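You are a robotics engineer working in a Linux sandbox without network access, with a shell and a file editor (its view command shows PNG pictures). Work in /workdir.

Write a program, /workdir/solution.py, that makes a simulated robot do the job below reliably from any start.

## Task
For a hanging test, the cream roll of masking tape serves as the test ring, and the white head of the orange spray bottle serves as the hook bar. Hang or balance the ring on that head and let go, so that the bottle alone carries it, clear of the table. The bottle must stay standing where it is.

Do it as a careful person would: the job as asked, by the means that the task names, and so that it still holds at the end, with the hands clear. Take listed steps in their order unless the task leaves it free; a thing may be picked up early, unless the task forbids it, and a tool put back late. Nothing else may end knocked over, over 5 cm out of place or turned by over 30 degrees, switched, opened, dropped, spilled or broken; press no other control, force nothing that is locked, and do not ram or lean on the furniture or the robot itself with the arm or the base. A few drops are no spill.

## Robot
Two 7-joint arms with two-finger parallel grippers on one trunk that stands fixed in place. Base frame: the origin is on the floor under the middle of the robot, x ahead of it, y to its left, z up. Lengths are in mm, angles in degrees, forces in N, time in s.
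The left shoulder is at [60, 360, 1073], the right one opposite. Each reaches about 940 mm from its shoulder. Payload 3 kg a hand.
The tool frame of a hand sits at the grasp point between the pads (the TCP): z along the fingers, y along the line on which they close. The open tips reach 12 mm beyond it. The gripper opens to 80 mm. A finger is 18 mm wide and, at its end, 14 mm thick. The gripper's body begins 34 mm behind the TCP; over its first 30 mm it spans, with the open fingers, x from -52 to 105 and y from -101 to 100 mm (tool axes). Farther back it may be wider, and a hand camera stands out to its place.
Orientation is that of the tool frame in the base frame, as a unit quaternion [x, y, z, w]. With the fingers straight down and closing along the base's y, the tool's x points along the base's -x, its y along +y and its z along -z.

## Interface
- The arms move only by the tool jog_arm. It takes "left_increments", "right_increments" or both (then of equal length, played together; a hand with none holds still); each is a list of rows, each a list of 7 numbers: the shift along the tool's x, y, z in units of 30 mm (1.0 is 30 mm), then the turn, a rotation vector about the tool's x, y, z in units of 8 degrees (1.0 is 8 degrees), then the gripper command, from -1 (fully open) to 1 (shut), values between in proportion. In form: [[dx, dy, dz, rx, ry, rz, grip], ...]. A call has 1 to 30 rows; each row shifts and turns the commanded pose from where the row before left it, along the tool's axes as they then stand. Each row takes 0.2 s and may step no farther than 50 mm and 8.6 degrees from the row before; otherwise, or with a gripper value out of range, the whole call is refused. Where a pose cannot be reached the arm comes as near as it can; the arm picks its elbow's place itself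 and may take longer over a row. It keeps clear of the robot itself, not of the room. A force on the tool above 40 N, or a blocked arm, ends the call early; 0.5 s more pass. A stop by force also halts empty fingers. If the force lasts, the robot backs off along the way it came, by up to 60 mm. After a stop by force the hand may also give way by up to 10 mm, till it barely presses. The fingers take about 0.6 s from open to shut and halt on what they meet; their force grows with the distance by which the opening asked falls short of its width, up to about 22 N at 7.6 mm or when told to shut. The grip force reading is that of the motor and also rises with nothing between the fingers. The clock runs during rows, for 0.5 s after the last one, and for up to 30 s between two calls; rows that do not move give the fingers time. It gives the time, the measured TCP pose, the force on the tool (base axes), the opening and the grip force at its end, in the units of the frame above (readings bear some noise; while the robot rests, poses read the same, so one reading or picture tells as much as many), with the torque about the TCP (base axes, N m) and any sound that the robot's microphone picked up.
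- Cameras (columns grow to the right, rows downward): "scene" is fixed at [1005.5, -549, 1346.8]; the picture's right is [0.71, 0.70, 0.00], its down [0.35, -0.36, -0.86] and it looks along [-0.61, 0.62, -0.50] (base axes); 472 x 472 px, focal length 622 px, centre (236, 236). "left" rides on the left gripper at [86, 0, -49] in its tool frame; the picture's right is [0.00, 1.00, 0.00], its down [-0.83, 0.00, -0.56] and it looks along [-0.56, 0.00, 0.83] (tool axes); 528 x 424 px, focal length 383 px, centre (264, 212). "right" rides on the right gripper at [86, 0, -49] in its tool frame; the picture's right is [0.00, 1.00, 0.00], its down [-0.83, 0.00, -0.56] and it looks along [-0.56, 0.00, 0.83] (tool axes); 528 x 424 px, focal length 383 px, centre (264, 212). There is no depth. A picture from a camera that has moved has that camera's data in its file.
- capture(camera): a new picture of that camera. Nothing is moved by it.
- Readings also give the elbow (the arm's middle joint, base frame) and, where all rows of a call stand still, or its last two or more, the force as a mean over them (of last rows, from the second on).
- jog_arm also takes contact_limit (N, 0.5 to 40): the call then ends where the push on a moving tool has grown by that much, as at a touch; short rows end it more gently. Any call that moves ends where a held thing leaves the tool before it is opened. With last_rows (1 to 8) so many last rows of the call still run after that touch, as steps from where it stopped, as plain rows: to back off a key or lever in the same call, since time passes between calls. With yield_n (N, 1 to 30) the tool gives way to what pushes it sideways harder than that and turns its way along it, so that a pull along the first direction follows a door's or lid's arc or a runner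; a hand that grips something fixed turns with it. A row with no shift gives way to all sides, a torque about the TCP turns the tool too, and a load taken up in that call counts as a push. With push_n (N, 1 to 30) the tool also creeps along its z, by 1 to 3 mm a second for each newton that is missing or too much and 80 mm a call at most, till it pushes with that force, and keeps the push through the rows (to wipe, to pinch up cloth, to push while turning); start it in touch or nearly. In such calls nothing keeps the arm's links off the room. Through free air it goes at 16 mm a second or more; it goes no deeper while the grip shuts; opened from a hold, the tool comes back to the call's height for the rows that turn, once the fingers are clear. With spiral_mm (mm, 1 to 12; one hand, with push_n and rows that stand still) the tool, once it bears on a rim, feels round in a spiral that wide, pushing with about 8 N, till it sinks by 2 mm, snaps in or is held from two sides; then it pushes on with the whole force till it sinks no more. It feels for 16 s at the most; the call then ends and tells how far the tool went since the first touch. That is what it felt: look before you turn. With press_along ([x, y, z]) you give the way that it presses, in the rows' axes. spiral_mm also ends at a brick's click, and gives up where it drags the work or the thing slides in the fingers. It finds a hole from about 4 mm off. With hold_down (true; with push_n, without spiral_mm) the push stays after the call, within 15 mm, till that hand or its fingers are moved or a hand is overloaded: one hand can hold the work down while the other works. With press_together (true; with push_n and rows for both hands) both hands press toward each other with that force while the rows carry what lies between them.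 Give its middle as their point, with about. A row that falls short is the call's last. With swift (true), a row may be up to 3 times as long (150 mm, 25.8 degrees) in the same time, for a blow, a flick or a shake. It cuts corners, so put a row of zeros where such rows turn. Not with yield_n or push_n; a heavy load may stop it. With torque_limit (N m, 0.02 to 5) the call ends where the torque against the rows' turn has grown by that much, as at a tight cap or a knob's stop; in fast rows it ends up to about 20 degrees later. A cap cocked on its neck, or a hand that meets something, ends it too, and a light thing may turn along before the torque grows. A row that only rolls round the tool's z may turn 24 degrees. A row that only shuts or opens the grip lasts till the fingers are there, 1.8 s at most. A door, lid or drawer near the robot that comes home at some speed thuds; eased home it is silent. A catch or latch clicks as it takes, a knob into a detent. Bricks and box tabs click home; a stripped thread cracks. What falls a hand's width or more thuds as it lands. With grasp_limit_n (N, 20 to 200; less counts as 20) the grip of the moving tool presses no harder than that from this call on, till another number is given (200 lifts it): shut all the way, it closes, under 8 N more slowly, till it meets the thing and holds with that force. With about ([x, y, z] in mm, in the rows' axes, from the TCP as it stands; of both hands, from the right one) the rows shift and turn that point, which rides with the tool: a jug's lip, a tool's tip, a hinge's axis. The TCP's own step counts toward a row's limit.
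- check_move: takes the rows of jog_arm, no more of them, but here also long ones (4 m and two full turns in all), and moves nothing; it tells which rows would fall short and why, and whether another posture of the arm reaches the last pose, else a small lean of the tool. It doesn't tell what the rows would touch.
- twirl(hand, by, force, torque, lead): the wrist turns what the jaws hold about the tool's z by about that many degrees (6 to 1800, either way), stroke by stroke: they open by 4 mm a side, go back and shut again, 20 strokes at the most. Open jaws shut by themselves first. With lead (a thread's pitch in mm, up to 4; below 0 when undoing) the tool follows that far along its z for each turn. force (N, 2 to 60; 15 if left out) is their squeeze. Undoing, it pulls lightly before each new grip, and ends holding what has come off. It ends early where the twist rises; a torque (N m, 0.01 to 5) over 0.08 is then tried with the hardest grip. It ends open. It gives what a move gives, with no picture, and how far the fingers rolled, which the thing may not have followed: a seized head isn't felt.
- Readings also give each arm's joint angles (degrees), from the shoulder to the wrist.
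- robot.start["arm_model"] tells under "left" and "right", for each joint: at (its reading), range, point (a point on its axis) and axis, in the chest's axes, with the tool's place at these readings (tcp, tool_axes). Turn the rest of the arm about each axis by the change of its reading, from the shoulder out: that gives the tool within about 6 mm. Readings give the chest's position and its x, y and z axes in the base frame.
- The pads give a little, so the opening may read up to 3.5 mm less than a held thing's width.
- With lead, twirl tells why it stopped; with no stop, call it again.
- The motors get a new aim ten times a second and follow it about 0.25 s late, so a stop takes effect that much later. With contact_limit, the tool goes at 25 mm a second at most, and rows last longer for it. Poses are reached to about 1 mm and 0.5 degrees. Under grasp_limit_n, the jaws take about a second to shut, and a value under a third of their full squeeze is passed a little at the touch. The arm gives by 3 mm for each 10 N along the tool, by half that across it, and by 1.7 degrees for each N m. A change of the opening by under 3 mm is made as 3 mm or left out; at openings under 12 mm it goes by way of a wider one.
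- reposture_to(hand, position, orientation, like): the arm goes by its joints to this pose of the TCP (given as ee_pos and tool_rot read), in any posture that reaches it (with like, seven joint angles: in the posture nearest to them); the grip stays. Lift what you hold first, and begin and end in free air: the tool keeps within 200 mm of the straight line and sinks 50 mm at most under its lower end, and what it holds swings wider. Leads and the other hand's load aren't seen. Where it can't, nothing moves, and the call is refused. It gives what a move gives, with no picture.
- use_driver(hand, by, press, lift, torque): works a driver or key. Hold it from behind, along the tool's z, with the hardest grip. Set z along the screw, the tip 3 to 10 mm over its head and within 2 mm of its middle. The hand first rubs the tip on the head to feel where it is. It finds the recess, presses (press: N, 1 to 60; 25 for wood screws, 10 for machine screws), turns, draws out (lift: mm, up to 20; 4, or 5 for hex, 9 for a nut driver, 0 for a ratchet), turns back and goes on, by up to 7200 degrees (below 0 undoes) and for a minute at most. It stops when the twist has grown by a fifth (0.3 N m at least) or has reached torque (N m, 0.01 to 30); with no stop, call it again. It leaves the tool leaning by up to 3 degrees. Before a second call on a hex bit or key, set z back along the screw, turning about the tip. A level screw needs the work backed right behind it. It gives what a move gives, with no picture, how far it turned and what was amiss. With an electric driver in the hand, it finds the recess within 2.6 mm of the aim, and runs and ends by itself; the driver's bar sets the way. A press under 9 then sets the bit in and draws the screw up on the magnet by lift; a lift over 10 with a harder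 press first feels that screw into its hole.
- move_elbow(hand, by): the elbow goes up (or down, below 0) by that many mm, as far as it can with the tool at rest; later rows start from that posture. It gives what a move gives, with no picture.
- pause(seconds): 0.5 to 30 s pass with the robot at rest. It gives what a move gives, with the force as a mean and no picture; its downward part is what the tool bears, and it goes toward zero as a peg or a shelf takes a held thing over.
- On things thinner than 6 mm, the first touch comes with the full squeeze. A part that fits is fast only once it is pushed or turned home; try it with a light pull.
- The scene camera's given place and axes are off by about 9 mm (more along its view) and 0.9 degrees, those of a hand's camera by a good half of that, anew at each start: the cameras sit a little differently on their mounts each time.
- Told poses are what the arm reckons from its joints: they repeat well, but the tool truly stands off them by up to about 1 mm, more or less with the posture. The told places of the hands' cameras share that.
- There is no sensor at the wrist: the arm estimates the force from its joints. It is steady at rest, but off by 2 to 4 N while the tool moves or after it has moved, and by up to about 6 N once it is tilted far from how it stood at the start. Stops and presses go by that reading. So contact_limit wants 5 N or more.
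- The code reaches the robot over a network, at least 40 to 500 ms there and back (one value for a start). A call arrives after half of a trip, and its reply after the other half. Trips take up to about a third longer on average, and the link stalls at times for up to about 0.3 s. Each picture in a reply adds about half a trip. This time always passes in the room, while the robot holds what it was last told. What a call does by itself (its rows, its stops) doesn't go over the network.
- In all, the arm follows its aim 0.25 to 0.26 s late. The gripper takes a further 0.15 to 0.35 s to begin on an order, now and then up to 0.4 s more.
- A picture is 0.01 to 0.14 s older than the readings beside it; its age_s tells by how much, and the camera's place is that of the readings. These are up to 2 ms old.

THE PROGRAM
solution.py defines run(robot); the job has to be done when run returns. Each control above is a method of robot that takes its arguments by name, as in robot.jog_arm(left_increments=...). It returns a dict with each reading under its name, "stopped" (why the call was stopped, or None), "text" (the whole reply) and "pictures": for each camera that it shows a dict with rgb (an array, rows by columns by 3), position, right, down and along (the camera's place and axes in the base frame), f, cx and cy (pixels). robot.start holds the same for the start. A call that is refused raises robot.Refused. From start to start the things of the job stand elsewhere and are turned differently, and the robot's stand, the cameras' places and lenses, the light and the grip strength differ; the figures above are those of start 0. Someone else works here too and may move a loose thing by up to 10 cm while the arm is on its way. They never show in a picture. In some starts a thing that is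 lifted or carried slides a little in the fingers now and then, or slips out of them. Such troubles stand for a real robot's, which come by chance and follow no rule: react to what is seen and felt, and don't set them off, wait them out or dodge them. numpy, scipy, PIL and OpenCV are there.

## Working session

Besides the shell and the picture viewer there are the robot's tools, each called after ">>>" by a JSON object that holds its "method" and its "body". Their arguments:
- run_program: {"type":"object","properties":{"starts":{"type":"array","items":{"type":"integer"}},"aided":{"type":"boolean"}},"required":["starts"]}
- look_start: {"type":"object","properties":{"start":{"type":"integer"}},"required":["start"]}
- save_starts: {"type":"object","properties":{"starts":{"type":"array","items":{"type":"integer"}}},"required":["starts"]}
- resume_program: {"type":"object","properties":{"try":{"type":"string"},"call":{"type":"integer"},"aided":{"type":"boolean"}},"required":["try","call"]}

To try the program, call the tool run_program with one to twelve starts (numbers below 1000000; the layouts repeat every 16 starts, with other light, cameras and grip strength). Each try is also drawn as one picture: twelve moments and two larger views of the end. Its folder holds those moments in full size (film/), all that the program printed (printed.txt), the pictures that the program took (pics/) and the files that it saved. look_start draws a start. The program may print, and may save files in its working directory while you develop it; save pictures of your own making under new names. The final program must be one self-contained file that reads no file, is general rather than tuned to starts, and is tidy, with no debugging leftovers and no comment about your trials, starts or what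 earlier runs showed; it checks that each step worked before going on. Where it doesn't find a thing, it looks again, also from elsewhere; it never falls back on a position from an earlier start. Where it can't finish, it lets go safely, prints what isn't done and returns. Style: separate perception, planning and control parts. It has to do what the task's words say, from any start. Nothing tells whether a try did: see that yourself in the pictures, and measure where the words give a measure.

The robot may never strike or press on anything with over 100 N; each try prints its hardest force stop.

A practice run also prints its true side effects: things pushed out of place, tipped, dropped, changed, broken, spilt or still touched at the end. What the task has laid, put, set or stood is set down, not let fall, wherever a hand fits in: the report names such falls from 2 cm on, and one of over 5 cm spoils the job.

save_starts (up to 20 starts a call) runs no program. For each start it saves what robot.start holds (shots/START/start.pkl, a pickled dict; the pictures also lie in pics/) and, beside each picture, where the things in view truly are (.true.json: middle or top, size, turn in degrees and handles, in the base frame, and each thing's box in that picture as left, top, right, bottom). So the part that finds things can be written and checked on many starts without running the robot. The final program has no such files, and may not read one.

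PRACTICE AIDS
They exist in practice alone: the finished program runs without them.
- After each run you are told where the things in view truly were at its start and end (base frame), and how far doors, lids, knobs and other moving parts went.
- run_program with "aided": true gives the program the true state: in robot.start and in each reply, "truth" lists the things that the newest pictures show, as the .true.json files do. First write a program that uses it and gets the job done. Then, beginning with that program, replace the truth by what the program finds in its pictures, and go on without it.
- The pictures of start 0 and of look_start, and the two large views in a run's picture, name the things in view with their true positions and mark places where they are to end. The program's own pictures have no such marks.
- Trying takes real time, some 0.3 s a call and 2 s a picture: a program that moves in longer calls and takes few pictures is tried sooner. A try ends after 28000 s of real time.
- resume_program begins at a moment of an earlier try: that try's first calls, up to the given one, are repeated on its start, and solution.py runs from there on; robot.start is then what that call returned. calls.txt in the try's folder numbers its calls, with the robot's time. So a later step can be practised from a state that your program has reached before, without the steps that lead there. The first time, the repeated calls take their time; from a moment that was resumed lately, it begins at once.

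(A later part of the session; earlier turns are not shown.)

>>> {"method": "run_program", "body": {"starts": [139,1022,56,57,50,209,116,117,112,45,54,134], "aided": true}}

```text
start 139: the program ran to its end; ended at 352 s after 139 calls; force stops 0; side effects: none; picture: runs/031_start139/film.png
truly, at the start (base frame, mm): masking tape middle [850.0, 0.0, 762.0], turned -90.0 degrees; small spray bottle middle [835.0, -192.0, 862.0], turned -90.0 degrees; small spray bottle trigger middle [835.0, -161.0, 930.0], turned to -0.0 degrees (shut 0.0, open 20.0)
truly, at the end (base frame, mm): masking tape middle [835.0, -189.0, 983.0], turned 103.0 degrees; small spray bottle middle [835.0, -192.0, 862.0], turned -90.0 degrees; small spray bottle trigger middle [835.0, -161.0, 930.0], turned to -0.0 degrees (shut 0.0, open 20.0)
truly, parts that move: small spray bottle trigger turns from 0 (shut) to 20 (open) degrees: -0 at the start, -0 to -0 on the way, -0 at the end; left notepad cover turns from 0 (shut) to 182 (open) degrees: -0 at the start, -0 to -0 on the way, -0 at the end; right notepad cover turns from 0 (shut) to 182 (open) degrees: -0 at the start, -0 to -0 on the way, -0 at the end
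 Pull left    0.6 Hook(inset=8.0, facing=60, lean=-15) [-61. -64.  -0.]
  cream 1.00 expected [821.   92.9 763.1] true [826.0, 91.0, 762.0]
77s ring [762.6  51.  777. ] bottle [ 825.5 -196.6  764.5] Carry right Grasp(flipped=False, lean=0) 240 179.3076602694331 0.4  
  cream 1.00 expected [773.3  38.9 764.3] true [767.0, 49.0, 762.0]
    121.1s right follow<travel<carry_to_seat<fetch F [-1.2  0.7 -0.3] tool z [  -0.3    0.6 -100. ] stop: stopped in row 14 (right hand): the held thing left the tool; the commanded pose
Trying again: the roll slipped out of the fingers
123s ring [805.8 -52.3 764.3] bottle [ 831.8 -189.9  751.8] Carry right Grasp(flipped=False, lean=-10) 120 179.1391967672779 1.2  
  cream 0.84 expected [793.6 -41.1 764.3] true [806.0, -40.0, 762.0]
    167.2s right follow<rise<pick<carry_to_seat F [-2.   1.1  0.4] tool z [ 14.9   9.  -98.5] stop: stopped in row 3 (right hand): the held thing left the tool; the commanded pose 
Trying again: the roll slipped out of the fingers
171s ring [781.  -41.1 764.3] bottle [ 832.7 -190.2  751.8] Carry right Grasp(flipped=False, lean=0) 120 179.7606334367489 1.0  
  cream 0.98 expected [783.  -40.5 764.2] true [793.0, -40.0, 762.0]
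    217.3s right follow<travel<carry_to_seat<fetch F [-1.2  0.4 -0.5] tool z [   0.5   -1.1 -100. ] stop: stopped in row 6 (right hand): the held thing left the tool; the commanded pose 
Trying again: the roll slipped out of the fingers
219s ring [768.6 -42.9 764.2] bottle [ 832.5 -189.9  751.7] Carry right Grasp(flipped=False, lean=0) 120 179.4149348441127 0.9  
  cream 1.00 expected [769.  -43.8 764.2] true [779.0, -43.0, 762.0]
    264.7s right follow<travel<carry_to_seat<fetch F [-1.1  0.8 -0.1] tool z [   0.3   -0.5 -100. ] stop: stopped in row 4 (right hand): the held thing left the tool; the commanded pose 
Trying again: the roll slipped out of the fingers
266s ring [773.7  -7.1 764.2] bottle [ 831.8 -190.3  751.7] Carry right Grasp(flipped=True, lean=0) 240 199.6742956529401 0.6  
  cream 1.00 expected [780.1   1.1 764.1] true [784.0, -7.0, 762.0]
  320s gauge [ 9.9  1.1 25. ] tilt [ 0.6 -0.3] true [11.5  1.  27. ] t0
  324s gauge [ 2.4 -0.4  0. ] tilt [1.1 0.3] true [1.5 0.  1. ] t0
  329s gauge [ 1.7 -0.7  0. ] tilt [0.2 0.9] true [-0.5  0.   0. ] t1
  334s gauge [ 0.9 -0.6  0. ] tilt [-0.3  1.5] true [-1.5  0.   0. ] t2
  337s gauge [-0.2 -0.7  0. ] tilt [-0.8 -0.1] true [-2.5  0.  -1. ] t2
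Done: the roll rests on the bottle's head.
end 352s true [-2.5  0.  -1. ] t2

start 1022: the program ran to its end; ended at 113 s after 57 calls; force stops 0; side effects: none; picture: runs/031_start1022/film.png
truly, at the start (base frame, mm): masking tape middle [850.0, 50.0, 762.0], turned -90.0 degrees; small spray bottle middle [835.0, -142.0, 862.0], turned -90.0 degrees; small spray bottle trigger middle [835.0, -111.0, 930.0], turned to -0.0 degrees (shut 0.0, open 20.0)
truly, at the end (base frame, mm): masking tape middle [835.0, -134.0, 984.0], turned -33.0 degrees; small spray bottle middle [835.0, -142.0, 862.0], turned -90.0 degrees; small spray bottle trigger middle [835.0, -111.0, 930.0], turned to -0.0 degrees (shut 0.0, open 20.0)
truly, parts that move: small spray bottle trigger turns from 0 (shut) to 20 (open) degrees: -0 at the start, -0 to -0 on the way, -0 at the end; left notepad cover turns from 0 (shut) to 182 (open) degrees: -0 at the start, -0 to -0 on the way, -0 at the end; right notepad cover turns from 0 (shut) to 182 (open) degrees: -0 at the start, -0 to -0 on the way, -0 at the end
0s ring [854.   48.  762.1] bottle [ 829.7 -149.8  749.6] Pull left    1.7 Hook(inset=8.0, facing=260, lean=25) [-84.4  -8.5  -0. ]
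  cream 0.20 expected [850.6  50.7 783.7] true [866.0, -11.0, 762.0]
Trying again: the roll is no longer at the fingers
29s ring [867.   -9.6 762.1] bottle [ 829.7 -149.8  749.6] Pull left    4.2 Hook(inset=19.0, facing=240, lean=35) [-74.7  -6.8  -0. ]
  cream 1.00 expected [866.7 -10.2 764.8] true [865.0, -10.0, 762.0]
55s ring [801.8 -16.3 762.1] bottle [ 829.7 -149.8  749.6] Carry right Grasp(flipped=False, lean=-10) 120 179.71251069783085 1.5  
  cream 0.94 expected [798.3 -17.7 762.9] true [800.0, -16.0, 762.0]
  96s gauge [-3.8  1.4 25. ] tilt [-1.9  0.1] true [ 0.5  2.  28. ] t3
  99s gauge [ 0.8 -0.   0. ] tilt [-1.7  0.6] true [2.5 0.  2. ] t2
  100s gauge [ 1.8 -0.1  0. ] tilt [0.3 0.7] true [2.5 0.  0. ] t1
Done: the roll rests on the bottle's head.
end 113s true [2.5 0.  0. ] t1

start 56: the program ran to its end; ended at 223 s after 111 calls; force stops 0; side effects: none; picture: runs/031_start56/film.png
truly, at the start (base frame, mm): masking tape middle [750.0, 100.0, 762.0], turned -90.0 degrees; small spray bottle middle [735.0, -92.0, 862.0], turned -90.0 degrees; small spray bottle trigger middle [735.0, -61.0, 930.0], turned to -0.0 degrees (shut 0.0, open 20.0)
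truly, at the end (base frame, mm): masking tape middle [735.0, -86.0, 984.0], turned 135.0 degrees; small spray bottle middle [735.0, -92.0, 862.0], turned -90.0 degrees; small spray bottle trigger middle [735.0, -61.0, 930.0], turned to -0.0 degrees (shut 0.0, open 20.0)
truly, parts that move: small spray bottle trigger turns from 0 (shut) to 20 (open) degrees: -0 at the start, -0 to -0 on the way, -0 at the end
0s ring [757.7  95.4 761.3] bottle [741.2 -97.9 748.8] Carry left Grasp(flipped=True, lean=0) 195 169.56319972194808 0.4  
  cream 1.00 expected [748.9  91.  763.1] true [750.0, 100.0, 762.0]
    35.5s left follow<travel<carry_to_seat<fetch F [ 1.  -0.8 -1.8] tool z [  -0.5    1.4 -100. ] stop: stopped in row 5 (left hand): the held thing left the tool; the commanded pose i
Trying again: the roll slipped out of the fingers
37s ring [668.1  65.6 763.1] bottle [731.4 -93.6 750.6] Carry right Grasp(flipped=False, lean=0) 120 180.0141068792858 0.1  
  cream 0.86 expected [670.9  80.  762.5] true [669.0, 74.0, 762.0]
    73.1s right follow<travel<carry_to_seat<fetch F [1.  0.3 1.7] tool z [   0.6   -1.7 -100. ] stop: stopped in row 5 (right hand): the held thing left the tool; the commanded pose 
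Trying again: the roll slipped out of the fingers
75s ring [684.   86.2 762.5] bottle [ 731.9 -109.1  750. ] Carry right Grasp(flipped=True, lean=0) 240 -10.142203715427115 0.4  
  cream 1.00 expected [687.   80.9 762.5] true [682.0, 81.0, 762.0]
    113.4s right follow<travel<carry_to_seat<fetch F [ 1.3 -1.2  0.5] tool z [   0.7   -1.2 -100. ] stop: stopped in row 6 (right hand): the held thing left the tool; the commanded pose 
Trying again: the roll slipped out of the fingers
115s ring [646.3  14.7 762.5] bottle [ 739.9 -110.2  750. ] Carry right Grasp(flipped=False, lean=0) 75 180.1929161165603 0.5  
  cream 1.00 expected [645.9  16.6 762.7] true [641.0, 14.0, 762.0]
    151.8s right follow<rise<pick<carry_to_seat F [ 0.5 -1.1  0.6] tool z [   0.2    0.4 -100. ] stop: stopped in row 3 (right hand): the held thing left the tool; the commanded pose 
Trying again: the roll slipped out of the fingers
155s ring [649.   16.5 762.7] bottle [ 731.8 -107.7  750.2] Carry right Grasp(flipped=False, lean=-10) 75 179.43502516392783 0.7  
  cream 0.91 expected [649.4  16.5 762.5] true [644.0, 14.0, 762.0]
  202s gauge [-8.6  5.4 25. ] tilt [ 1.  -0.3] true [-6.5  5.  27. ] t0
  206s gauge [ 2.4 -0.9  0. ] tilt [0.7 0.3] true [ 1.5 -1.   0. ] t0
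  210s gauge [ 0.5 -0.1  0. ] tilt [0.2 0.4] true [0.5 0.  0. ] t0
  211s gauge [ 0.7 -0.2 -0. ] tilt [-0.4  0.3] true [0.5 0.  0. ] t1
Done: the roll rests on the bottle's head.
end 223s true [0.5 0.  0. ] t1

start 57: the program ran to its end; ended at 141 s after 71 calls; force stops 0; side effects: none; picture: runs/031_start57/film.png
truly, at the start (base frame, mm): masking tape middle [700.0, 150.0, 762.0], turned -90.0 degrees; small spray bottle middle [685.0, -42.0, 862.0], turned -90.0 degrees; small spray bottle trigger middle [685.0, -11.0, 930.0], turned to -0.0 degrees (shut 0.0, open 20.0)
truly, at the end (base frame, mm): masking tape middle [685.0, -36.0, 984.0], turned -152.0 degrees; small spray bottle middle [685.0, -41.0, 862.0], turned -90.0 degrees; small spray bottle trigger middle [685.0, -11.0, 930.0], turned to -0.0 degrees (shut 0.0, open 20.0)
truly, parts that move: small spray bottle trigger turns from 0 (shut) to 20 (open) degrees: -0 at the start, -0 to -0 on the way, -0 at the end
0s ring [704.8 144.7 764.2] bottle [677.1 -47.5 751.7] Carry left Grasp(flipped=True, lean=0) 195 179.7362975732505 0.2  
  cream 0.28 expected [697.5 143.  787. ] true [632.0, 106.0, 762.0]
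Trying again: the roll is no longer at the fingers
30s ring [630.1  99.3 764.2] bottle [677.2 -48.8 751.7] Carry right Grasp(flipped=False, lean=0) 120 180.28777490596556 0.4  
  cream 0.82 expected [627.4 106.1 762.7] true [632.0, 106.0, 762.0]
    67.3s right follow<rise<pick<carry_to_seat F [-0.1 -1.8 -1.2] tool z [   0.2    0.1 -100. ] stop: stopped in row 3 (right hand): the held thing left the tool; the commanded pose 
Trying again: the roll slipped out of the fingers
71s ring [622.7 107.1 762.7] bottle [688.2 -57.3 750.2] Carry right Grasp(flipped=True, lean=0) 60 0.4890042512967909 0.4  
  cream 1.00 expected [628.8 105.2 762.6] true [627.0, 107.0, 762.0]
  118s gauge [-10.3  -3.2  25. ] tilt [1.9 0.7] true [-7.5 -3.  27. ] t0
  122s gauge [3.2 0.1 0. ] tilt [1.3 0.8] true [2.5 0.  0. ] t0
  126s gauge [0.6 0.5 0. ] tilt [0.9 0.6] true [-0.5  0.   0. ] t1
  128s gauge [1.  0.7 0. ] tilt [0.3 0.6] true [-0.5  0.   0. ] t1
Done: the roll rests on the bottle's head.
end 141s true [-0.5  0.   0. ] t1

start 50: the program ran to its end; ended at 108 s after 51 calls; force stops 0; side effects: none; picture: runs/031_start50/film.png
truly, at the start (base frame, mm): masking tape middle [800.0, 150.0, 762.0], turned -90.0 degrees; small spray bottle middle [785.0, -42.0, 862.0], turned -90.0 degrees; small spray bottle trigger middle [785.0, -11.0, 930.0], turned to -0.0 degrees (shut 0.0, open 20.0)
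truly, at the end (base frame, mm): masking tape middle [785.0, -36.0, 984.0], turned -175.0 degrees; small spray bottle middle [785.0, -42.0, 862.0], turned -90.0 degrees; small spray bottle trigger middle [785.0, -11.0, 930.0], turned to -0.0 degrees (shut 0.0, open 20.0)
truly, parts that move: small spray bottle trigger turns from 0 (shut) to 20 (open) degrees: -0 at the start, -0 to -0 on the way, -0 at the end; right notepad cover turns from 0 (shut) to 182 (open) degrees: -0 at the start, -0 to -0 on the way, -0 at the end; left notepad cover turns from 0 (shut) to 182 (open) degrees: -0 at the start, -0 to -0 on the way, -0 at the end
0s ring [801.6 150.3 766.8] bottle [785.9 -54.3 754.3] Carry left Grasp(flipped=True, lean=-10) 225 179.71513790656317 0.8  
  cream 0.12 expected [800.8 147.6 763.1] true [756.0, 237.0, 762.0]
Trying again: the roll is no longer at the fingers
41s ring [764.6 249.1 766.8] bottle [784.  -49.6 754.3] Carry left Grasp(flipped=True, lean=0) 255 169.7232503061848 1.0  
  cream 1.00 expected [758.3 235.3 763.4] true [756.0, 237.0, 762.0]
  80s gauge [ 5.   1.1 25. ] tilt [-0.9 -0.2] true [ 2.5  1.  28. ] t0
  84s gauge [-3.3 -0.5  0. ] tilt [-0.8  0.5] true [-3.5  0.   1. ] t0
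  89s gauge [-0.4  0.2  0. ] tilt [-1.4  1.1] true [0.5 0.  0. ] t1
  92s gauge [-1.   0.3  0. ] tilt [-1.6  0.6] true [0.5 0.  0. ] t1
Done: the roll rests on the bottle's head.
end 108s true [0.5 0.  0. ] t1

start 209: the program ran to its end; ended at 114 s after 53 calls; force stops 0; side effects: none; picture: runs/031_start209/film.png
truly, at the start (base frame, mm): masking tape middle [900.0, 50.0, 762.0], turned -90.0 degrees; small spray bottle middle [885.0, -142.0, 862.0], turned -90.0 degrees
truly, at the end (base frame, mm): masking tape middle [886.0, -139.0, 983.0], turned -24.0 degrees; small spray bottle middle [885.0, -142.0, 862.0], turned -90.0 degrees; small spray bottle trigger middle [885.0, -111.0, 930.0], turned to -0.0 degrees (shut 0.0, open 20.0)
truly, parts that move: small spray bottle trigger turns from 0 (shut) to 20 (open) degrees: -0 at the start, -0 to -0 on the way, -0 at the end; left notepad cover turns from 0 (shut) to 182 (open) degrees: -0 at the start, -0 to -0 on the way, -0 at the end
0s ring [896.9  46.4 747.3] bottle [ 898.4 -157.8  734.8] Pull left    3.5 Hook(inset=33.0, facing=260, lean=39) [-80.7 -99.4  -0. ]
  cream 0.86 expected [901.6  52.8 758.3] true [899.0, 50.0, 762.0]
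    37.7s left follow<pull_nearer<fetch<attempt F [1.9 0.3 5.4] tool z [ 61.9 -11.1 -77.8] stop: 
41s ring [818.6 -32.8 747.3] bottle [ 898.4 -157.8  734.8] Carry right Grasp(flipped=False, lean=-20) 120 150.76960656760633 3.1  
  cream 0.75 expected [832.3 -32.1 762.9] true [816.0, -35.0, 762.0]
  83s gauge [13.6 -1.1 25. ] tilt [-8.6  4.7] true [13.5 -1.  26. ] t10
  87s gauge [ 2.3 -0.7  0. ] tilt [-0.3  0.3] true [ 0.5 -1.   0. ] t1
  92s gauge [ 0.3 -0.9  0. ] tilt [-0.6  0.6] true [-0.5 -1.   0. ] t1
  97s gauge [ 0.8 -0.5  0. ] tilt [-0.7  1.1] true [-0.5 -1.   0. ] t2
  99s gauge [ 0.1 -1.   0. ] tilt [-1.3  0. ] true [-2.5 -1.  -1. ] t2
Done: the roll rests on the bottle's head.
end 114s true [-2.5 -1.  -1. ] t2

start 116: the program ran to its end; ended at 117 s after 68 calls; force stops 0; side effects: none; picture: runs/031_start116/film.png
truly, at the start (base frame, mm): masking tape middle [800.0, 150.0, 762.0], turned -90.0 degrees; small spray bottle middle [785.0, -42.0, 862.0], turned -90.0 degrees; small spray bottle trigger middle [785.0, -11.0, 930.0], turned to -0.0 degrees (shut 0.0, open 20.0)
truly, at the end (base frame, mm): masking tape middle [785.0, -35.0, 984.0], turned -96.0 degrees; small spray bottle middle [785.0, -42.0, 862.0], turned -90.0 degrees; small spray bottle trigger middle [785.0, -11.0, 930.0], turned to -0.0 degrees (shut 0.0, open 20.0)
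truly, parts that move: small spray bottle trigger turns from 0 (shut) to 20 (open) degrees: -0 at the start, -0 to -0 on the way, -0 at the end; right notepad cover turns from 0 (shut) to 182 (open) degrees: -0 at the start, -0 to -0 on the way, -0 at the end; left notepad cover turns from 0 (shut) to 182 (open) degrees: -0 at the start, -0 to -0 on the way, -0 at the end
0s ring [803.7 149.1 754.3] bottle [779.2 -55.7 741.8] Carry left Grasp(flipped=True, lean=-10) 225 179.48712480409375 0.6  
  cream 0.76 expected [802.5 149.2 763.2] true [800.0, 150.0, 762.0]
    30.4s left follow<rise<pick<carry_to_seat F [-1.1  0.1 -0.2] tool z [ 11.9 -12.5 -98.5] stop: stopped in row 3 (left hand): the held thing left the tool; the commanded pose i
Trying again: the roll slipped out of the fingers
34s ring [796.4 142.1 763.2] bottle [785.6 -54.3 750.7] Carry left Grasp(flipped=True, lean=-10) 225 179.8793711937313 1.1  
  cream 0.13 expected [796.  142.2 763.1] true [849.0, 180.0, 762.0]
Trying again: the roll is no longer at the fingers
62s ring [851.7 179.7 763.2] bottle [785.7 -54.6 750.7] Carry left Grasp(flipped=True, lean=0) 165 159.8297226931513 1.4  
  cream 1.00 expected [850.4 180.2 763.1] true [849.0, 180.0, 762.0]
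  95s gauge [-2.7  1.8 25. ] tilt [-1.5  0. ] true [-3.5  2.  27. ] t0
  98s gauge [-2.5  0.2  0. ] tilt [-1.7  0.6] true [-0.5  0.   0. ] t1
  102s gauge [-0.6  0.2  0. ] tilt [-1.6  1. ] true [1.5 0.  0. ] t1
  103s gauge [-1.2  0.   0. ] tilt [-1.7  0.2] true [1.5 0.  0. ] t1
Done: the roll rests on the bottle's head.
end 117s true [1.5 0.  0. ] t1

start 117: the program ran to its end; ended at 171 s after 74 calls; force stops 0; side effects: none; picture: runs/031_start117/film.png
truly, at the start (base frame, mm): masking tape middle [750.0, 50.0, 762.0], turned -90.0 degrees; small spray bottle middle [735.0, -142.0, 862.0], turned -90.0 degrees; small spray bottle trigger middle [735.0, -111.0, 930.0], turned to -0.0 degrees (shut 0.0, open 20.0)
truly, at the end (base frame, mm): masking tape middle [735.0, -138.0, 984.0], turned -55.0 degrees; small spray bottle middle [735.0, -142.0, 862.0], turned -90.0 degrees; small spray bottle trigger middle [735.0, -111.0, 930.0], turned to -0.0 degrees (shut 0.0, open 20.0)
truly, parts that move: small spray bottle trigger turns from 0 (shut) to 20 (open) degrees: -0 at the start, -0 to -0 on the way, -0 at the end; left notepad cover turns from 0 (shut) to 182 (open) degrees: -0 at the start, -0 to -0 on the way, -0 at the end
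0s ring [757.   56.6 761.7] bottle [ 733.  -152.7  749.2] Carry right Grasp(flipped=False, lean=0) 165 178.98276217166494 0.3  
  cream 1.00 expected [753.3  46.7 762.7] true [750.0, 50.0, 762.0]
    44.7s right follow<rise<pick<carry_to_seat F [ 0.2  0.7 -0.1] tool z [  -0.4    0.2 -100. ] stop: stopped in row 3 (right hand): the held thing left the tool; the commanded pose 
Trying again: the roll slipped out of the fingers
48s ring [753.6  46.1 762.7] bottle [ 738.3 -156.   750.2] Carry right Grasp(flipped=True, lean=0) 210 0.3765571407208199 0.5  
  cream 1.00 expected [746.1  49.3 762.7] true [750.0, 50.0, 762.0]
    94.1s right follow<travel<carry_to_seat<fetch F [0.7 0.1 0.7] tool z [  -0.1    0.3 -100. ] stop: stopped in row 10 (right hand): the held thing left the tool; the commanded pose
Trying again: the roll slipped out of the fingers
96s ring [741.6  45.9 762.7] bottle [ 738.9 -157.2  750.2] Carry right Grasp(flipped=False, lean=0) 150 180.48776774703524 0.5  
  cream 1.00 expected [747.3  41.6 762.6] true [746.0, 45.0, 762.0]
  146s gauge [-7.7 -4.2 25. ] tilt [ 1.3 -0.1] true [-6.5 -4.  27. ] t0
  150s gauge [ 2.2 -0.2  0. ] tilt [1.7 0.2] true [1.5 0.  0. ] t0
  155s gauge [-0.1 -0.5  0. ] tilt [1.5 0.3] true [-0.5  0.   0. ] t0
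  157s gauge [-0.3 -0.9  0. ] tilt [0.3 0.2] true [-1.5  0.   0. ] t2
Done: the roll rests on the bottle's head.
end 171s true [-1.5  0.   0. ] t2

start 112: the program ran to its end; ended at 76 s after 42 calls; force stops 0; side effects: none; picture: runs/031_start112/film.png
truly, at the start (base frame, mm): masking tape middle [700.0, 0.0, 762.0], turned -90.0 degrees; small spray bottle middle [685.0, -192.0, 862.0], turned -90.0 degrees; small spray bottle trigger middle [685.0, -161.0, 930.0], turned to -0.0 degrees (shut 0.0, open 20.0)
truly, at the end (base frame, mm): masking tape middle [685.0, -186.0, 984.0], turned -21.0 degrees; small spray bottle middle [685.0, -192.0, 862.0], turned -90.0 degrees; small spray bottle trigger middle [685.0, -161.0, 930.0], turned to -0.0 degrees (shut 0.0, open 20.0)
truly, parts that move: small spray bottle trigger turns from 0 (shut) to 20 (open) degrees: -0 at the start, -0 to -0 on the way, -0 at the end; left notepad cover turns from 0 (shut) to 182 (open) degrees: -0 at the start, -0 to -0 on the way, -0 at the end
0s ring [701.3  -5.3 759.1] bottle [ 689.5 -205.4  746.6] Carry right Grasp(flipped=False, lean=0) 120 179.97458927282622 0.1  
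  cream 0.80 expected [705.   -2.2 762.5] true [700.0, 0.0, 762.0]
  50s gauge [ 0.2  3.  25. ] tilt [ 1.2 -0.4] true [ 1.5  3.  27. ] t1
  53s gauge [ 1.8 -0.1  0. ] tilt [1.4 0.2] true [2.5 0.  1. ] t1
  58s gauge [ 1.8 -0.1  0. ] tilt [0.2 0.6] true [2.5 0.  0. ] t0
  62s gauge [ 0.2 -0.3 -0. ] tilt [-0.   0.5] true [0.5 0.  0. ] t1
  64s gauge [ 0.5 -0.4  0. ] tilt [-0.5  0.6] true [0.5 0.  0. ] t1
Done: the roll rests on the bottle's head.
end 76s true [0.5 0.  0. ] t1

start 45: the program ran to its end; ended at 78 s after 38 calls; force stops 0; side effects: none; picture: runs/031_start45/film.png
truly, at the start (base frame, mm): masking tape middle [700.0, 50.0, 762.0], turned -90.0 degrees; small spray bottle middle [685.0, -142.0, 862.0], turned -90.0 degrees; small spray bottle trigger middle [685.0, -111.0, 930.0], turned to -0.0 degrees (shut 0.0, open 20.0)
truly, at the end (base frame, mm): masking tape middle [685.0, -137.0, 984.0], turned -37.0 degrees; small spray bottle middle [685.0, -141.0, 862.0], turned -90.0 degrees; small spray bottle trigger middle [685.0, -111.0, 930.0], turned to -0.0 degrees (shut 0.0, open 20.0)
truly, parts that move: small spray bottle trigger turns from 0 (shut) to 20 (open) degrees: -0 at the start, -0 to -0 on the way, -0 at the end; left notepad cover turns from 0 (shut) to 182 (open) degrees: -0 at the start, -0 to -0 on the way, -0 at the end
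0s ring [695.8  51.2 769. ] bottle [ 678.2 -158.5  756.5] Carry right Grasp(flipped=False, lean=0) 120 179.30193712148602 0.1  
  cream 1.00 expected [699.   43.1 763. ] true [700.0, 50.0, 762.0]
  53s gauge [ 3.4  3.6 25. ] tilt [0.7 0.2] true [ 4.5  4.  27. ] t0
  57s gauge [ 2. -1.  0.] tilt [0.6 0.6] true [ 0.5 -1.   0. ] t0
  62s gauge [ 0.4 -0.3  0. ] tilt [0.2 1. ] true [-0.5  0.   0. ] t1
  64s gauge [ 0.3 -0.5  0. ] tilt [-0.4 -0.5] true [-1.5  0.   0. ] t1
Done: the roll rests on the bottle's head.
end 78s true [-1.5  0.   0. ] t1

start 54: the program ran to its end; ended at 71 s after 38 calls; force stops 0; side effects: none; picture: runs/031_start54/film.png
truly, at the start (base frame, mm): masking tape middle [750.0, 100.0, 762.0], turned -90.0 degrees; small spray bottle middle [735.0, -92.0, 862.0], turned -90.0 degrees; small spray bottle trigger middle [735.0, -61.0, 930.0], turned to -0.0 degrees (shut 0.0, open 20.0)
truly, at the end (base frame, mm): masking tape middle [735.0, -86.0, 984.0], turned -111.0 degrees; small spray bottle middle [735.0, -92.0, 862.0], turned -90.0 degrees; small spray bottle trigger middle [735.0, -61.0, 930.0], turned to -0.0 degrees (shut 0.0, open 20.0)
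truly, parts that move: small spray bottle trigger turns from 0 (shut) to 20 (open) degrees: -0 at the start, -0 to -0 on the way, -0 at the end
0s ring [741.7 102.4 769.1] bottle [734.3 -95.2 756.6] Carry left Grasp(flipped=True, lean=0) 210 179.3995784760233 0.3  
  cream 1.00 expected [747.3 107.7 762.3] true [750.0, 100.0, 762.0]
  48s gauge [ 1.6  4.6 25. ] tilt [-1.6 -0.1] true [-0.5  5.  27. ] t0
  51s gauge [-2.9  0.2  0. ] tilt [-2.2  0.7] true [-1.5  0.   0. ] t0
  56s gauge [-0.5 -0.2  0. ] tilt [-2.5  1.1] true [0.5 0.  0. ] t1
  57s gauge [-0.4 -0.4  0. ] tilt [-2.4  0.7] true [0.5 0.  0. ] t1
Done: the roll rests on the bottle's head.
end 71s true [0.5 0.  0. ] t1

start 134: the program ran to its end; ended at 137 s after 65 calls; force stops 0; side effects: none; picture: runs/031_start134/film.png
truly, at the start (base frame, mm): masking tape middle [750.0, 100.0, 762.0], turned -90.0 degrees; small spray bottle middle [735.0, -92.0, 862.0], turned -90.0 degrees; small spray bottle trigger middle [735.0, -61.0, 930.0], turned to -0.0 degrees (shut 0.0, open 20.0)
truly, at the end (base frame, mm): masking tape middle [735.0, -85.0, 984.0], turned 26.0 degrees; small spray bottle middle [735.0, -91.0, 862.0], turned -90.0 degrees; small spray bottle trigger middle [735.0, -61.0, 930.0], turned to -0.0 degrees (shut 0.0, open 20.0)
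truly, parts that move: small spray bottle trigger turns from 0 (shut) to 20 (open) degrees: -0 at the start, -0 to -0 on the way, -0 at the end
0s ring [749.1  97.7 750.7] bottle [ 740.5 -100.4  738.2] Carry left Grasp(flipped=True, lean=0) 210 169.78482176686276 0.4  
  cream 0.25 expected [747.3  99.9 787.8] true [698.0, 109.0, 762.0]
Trying again: the roll is no longer at the fingers
31s ring [694.5 109.9 750.7] bottle [733.9 -90.5 738.2] Carry right Grasp(flipped=False, lean=0) 135 180.00855632603918 0.4  
  cream 0.72 expected [703.7 113.3 762. ] true [698.0, 109.0, 762.0]
    65.8s right follow<rise<pick<carry_to_seat F [ 0.6  2.1 -1.6] tool z [   0.2    0.5 -100. ] stop: stopped in row 3 (right hand): the held thing left the tool; the commanded pose 
Trying again: the roll slipped out of the fingers
69s ring [700.7 119.7 762. ] bottle [733.3 -95.7 749.5] Carry right Grasp(flipped=True, lean=0) 240 -9.877485255483109 0.4  
  cream 0.74 expected [700.  110.6 762.2] true [695.0, 116.0, 762.0]
  118s gauge [ 3.5 -2.8 25. ] tilt [1.  0.3] true [ 4.5 -2.  27. ] t0
  122s gauge [1.1 0.2 0. ] tilt [1.2 0.1] true [0.5 0.  1. ] t0
  123s gauge [1.4 0.5 0. ] tilt [0.5 0.1] true [0.5 0.  0. ] t1
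Done: the roll rests on the bottle's head.
end 136s true [0.5 0.  0. ] t1
```

```bash
cd /workdir && cat dev/build.sh && dev/build.sh && wc -l solution.py && awk 'length>120' solution.py | wc -l && tail -n 80 solution.py
```

```text
#!/bin/bash
cd /workdir
python3 - "$@" <<'PY'
import sys
parts=[open(f'/workdir/src/{n}.py').read().strip('\n') for n in ('00_head','10_perception','20_plan','30_control')]
text='\n\n\n'.join(parts)+'\n'
if 'dev' in sys.argv[1:]: text+=open('/workdir/dev/logtail.py').read()
open('/workdir/solution.py','w').write(text)
PY
python3 -c "import solution" && rm -rf __pycache__ && wc -l solution.py
1337 solution.py
1337 solution.py
0
        if not bottle_is_still(view, head, fit.pose):
            raise Setback("the bottle has shifted")
        seen = head.local(fit.pose.position)[2] - SEAT[2]
        return seat_offset(fit, head, np.clip(height, seen - 6.0, seen + 6.0)), fit.pose.axes[:, 2] @ head.axes

    def set_down(self, holder, offset, axis):
        """Take the held roll from this offset and axis to its seat, level, and lower it till it touches."""
        middle = (holder.pose @ holder.load).position
        levelling = turn_onto(self.bottle.axes @ axis, UP) if angle_between(axis, UP) > 4.0 else np.eye(3)
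        seated = Pose(middle - self.bottle.axes @ offset, levelling) @ holder.pose.shifted(-middle)
        if offset[2] < 3.0:
            holder.rise(6.0)
        holder.move(seated.shifted(6.0 * UP), 10.0)
        holder.feel(seated.shifted(-4.0 * UP))

    def balance(self, holder, watcher, head):
        """Set the roll on the head till it is lined up, then loosen the fingers and see that it stays."""
        holder.check_load()
        offset, axis = self.gauge(watcher, head, HOVER * UP, HOVER)
        for tries in range(8):
            self.set_down(holder, offset, axis)
            offset, axis = self.gauge(watcher, head, np.zeros(3), 0.0)
            if np.any(np.abs(offset) > np.array([1.5, 0.7, 1.0]) + 0.15 * tries) or angle_between(axis, UP) > 6.0:
                continue
            ring = holder.pose @ holder.load
            holder.set_opening(GAP_LOOSE)
            offset, axis = self.gauge(watcher, head, np.zeros(3), 0.0)
            if abs(offset[1]) < 2.0 and abs(axis[1]) < np.sin(np.radians(4.0)) and -18.0 < offset[0] < 2.5:
                return
            holder.grip(ring)
            offset, axis = self.gauge(watcher, head, np.zeros(3), 0.0)
        raise Setback("the roll would not lie steady on the head")

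    # -- after a setback

    def bring_back(self, arm):
        """Take the held roll to above the place that it was taken from."""
        above = self.picked_at.shifted(LIFT * UP)
        if arm.is_at(above, LIFT + 5.0):
            return
        if room_clearance((arm.pose @ arm.load).place(ring_points()), self.bottle)[1] < 20.0:
            arm.rise(30.0)
        with suppress(Setback):
            self.park(self.other(arm))
        self.travel(arm, above)

    def lay_down(self, arm):
        """Lower the held roll till it rests, and let go."""
        arm.feel(arm.pose.shifted((self.picked_at.position[2] - 5.0 - arm.pose.position[2]) * UP))
        arm.set_opening(GAP_READY)

    def lift_clear(self, arm):
        """Free the fingers of whatever they have shut on, and raise them off the table and the bottle."""
        if arm.opening == GAP_SHUT and arm.read("finger_gap") > 5.0:
            arm.set_opening(min(GAP_OPEN, arm.read("finger_gap") + 14.0))
        over_table, off_bottle = room_clearance(arm.pose.place(finger_points(arm.opening)), self.bottle)
        if over_table < 80.0 or off_bottle < 60.0:
            arm.rise(max(60.0, STANDOFF - over_table))

    def recover(self):
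        """Let things come to rest, empty the hands and lift them clear."""
        self.pause(1.0)
        for arm in self.arms.values():
            for step in (self.bring_back, self.bring_back, self.lay_down, self.lay_down):
                with suppress(Setback, self.robot.Refused):
                    arm.check_load()
                    if arm.load:
                        step(arm)
            with suppress(Setback, self.robot.Refused):
                self.lift_clear(arm)


def run(robot):
    job = Job(robot)
    try:
        job.do()
    except Failure as failure:
        print(f"Not done: the roll is not seen to rest on the bottle's head; {failure}.")
    else:
        print("Done: the roll rests on the bottle's head.")
```

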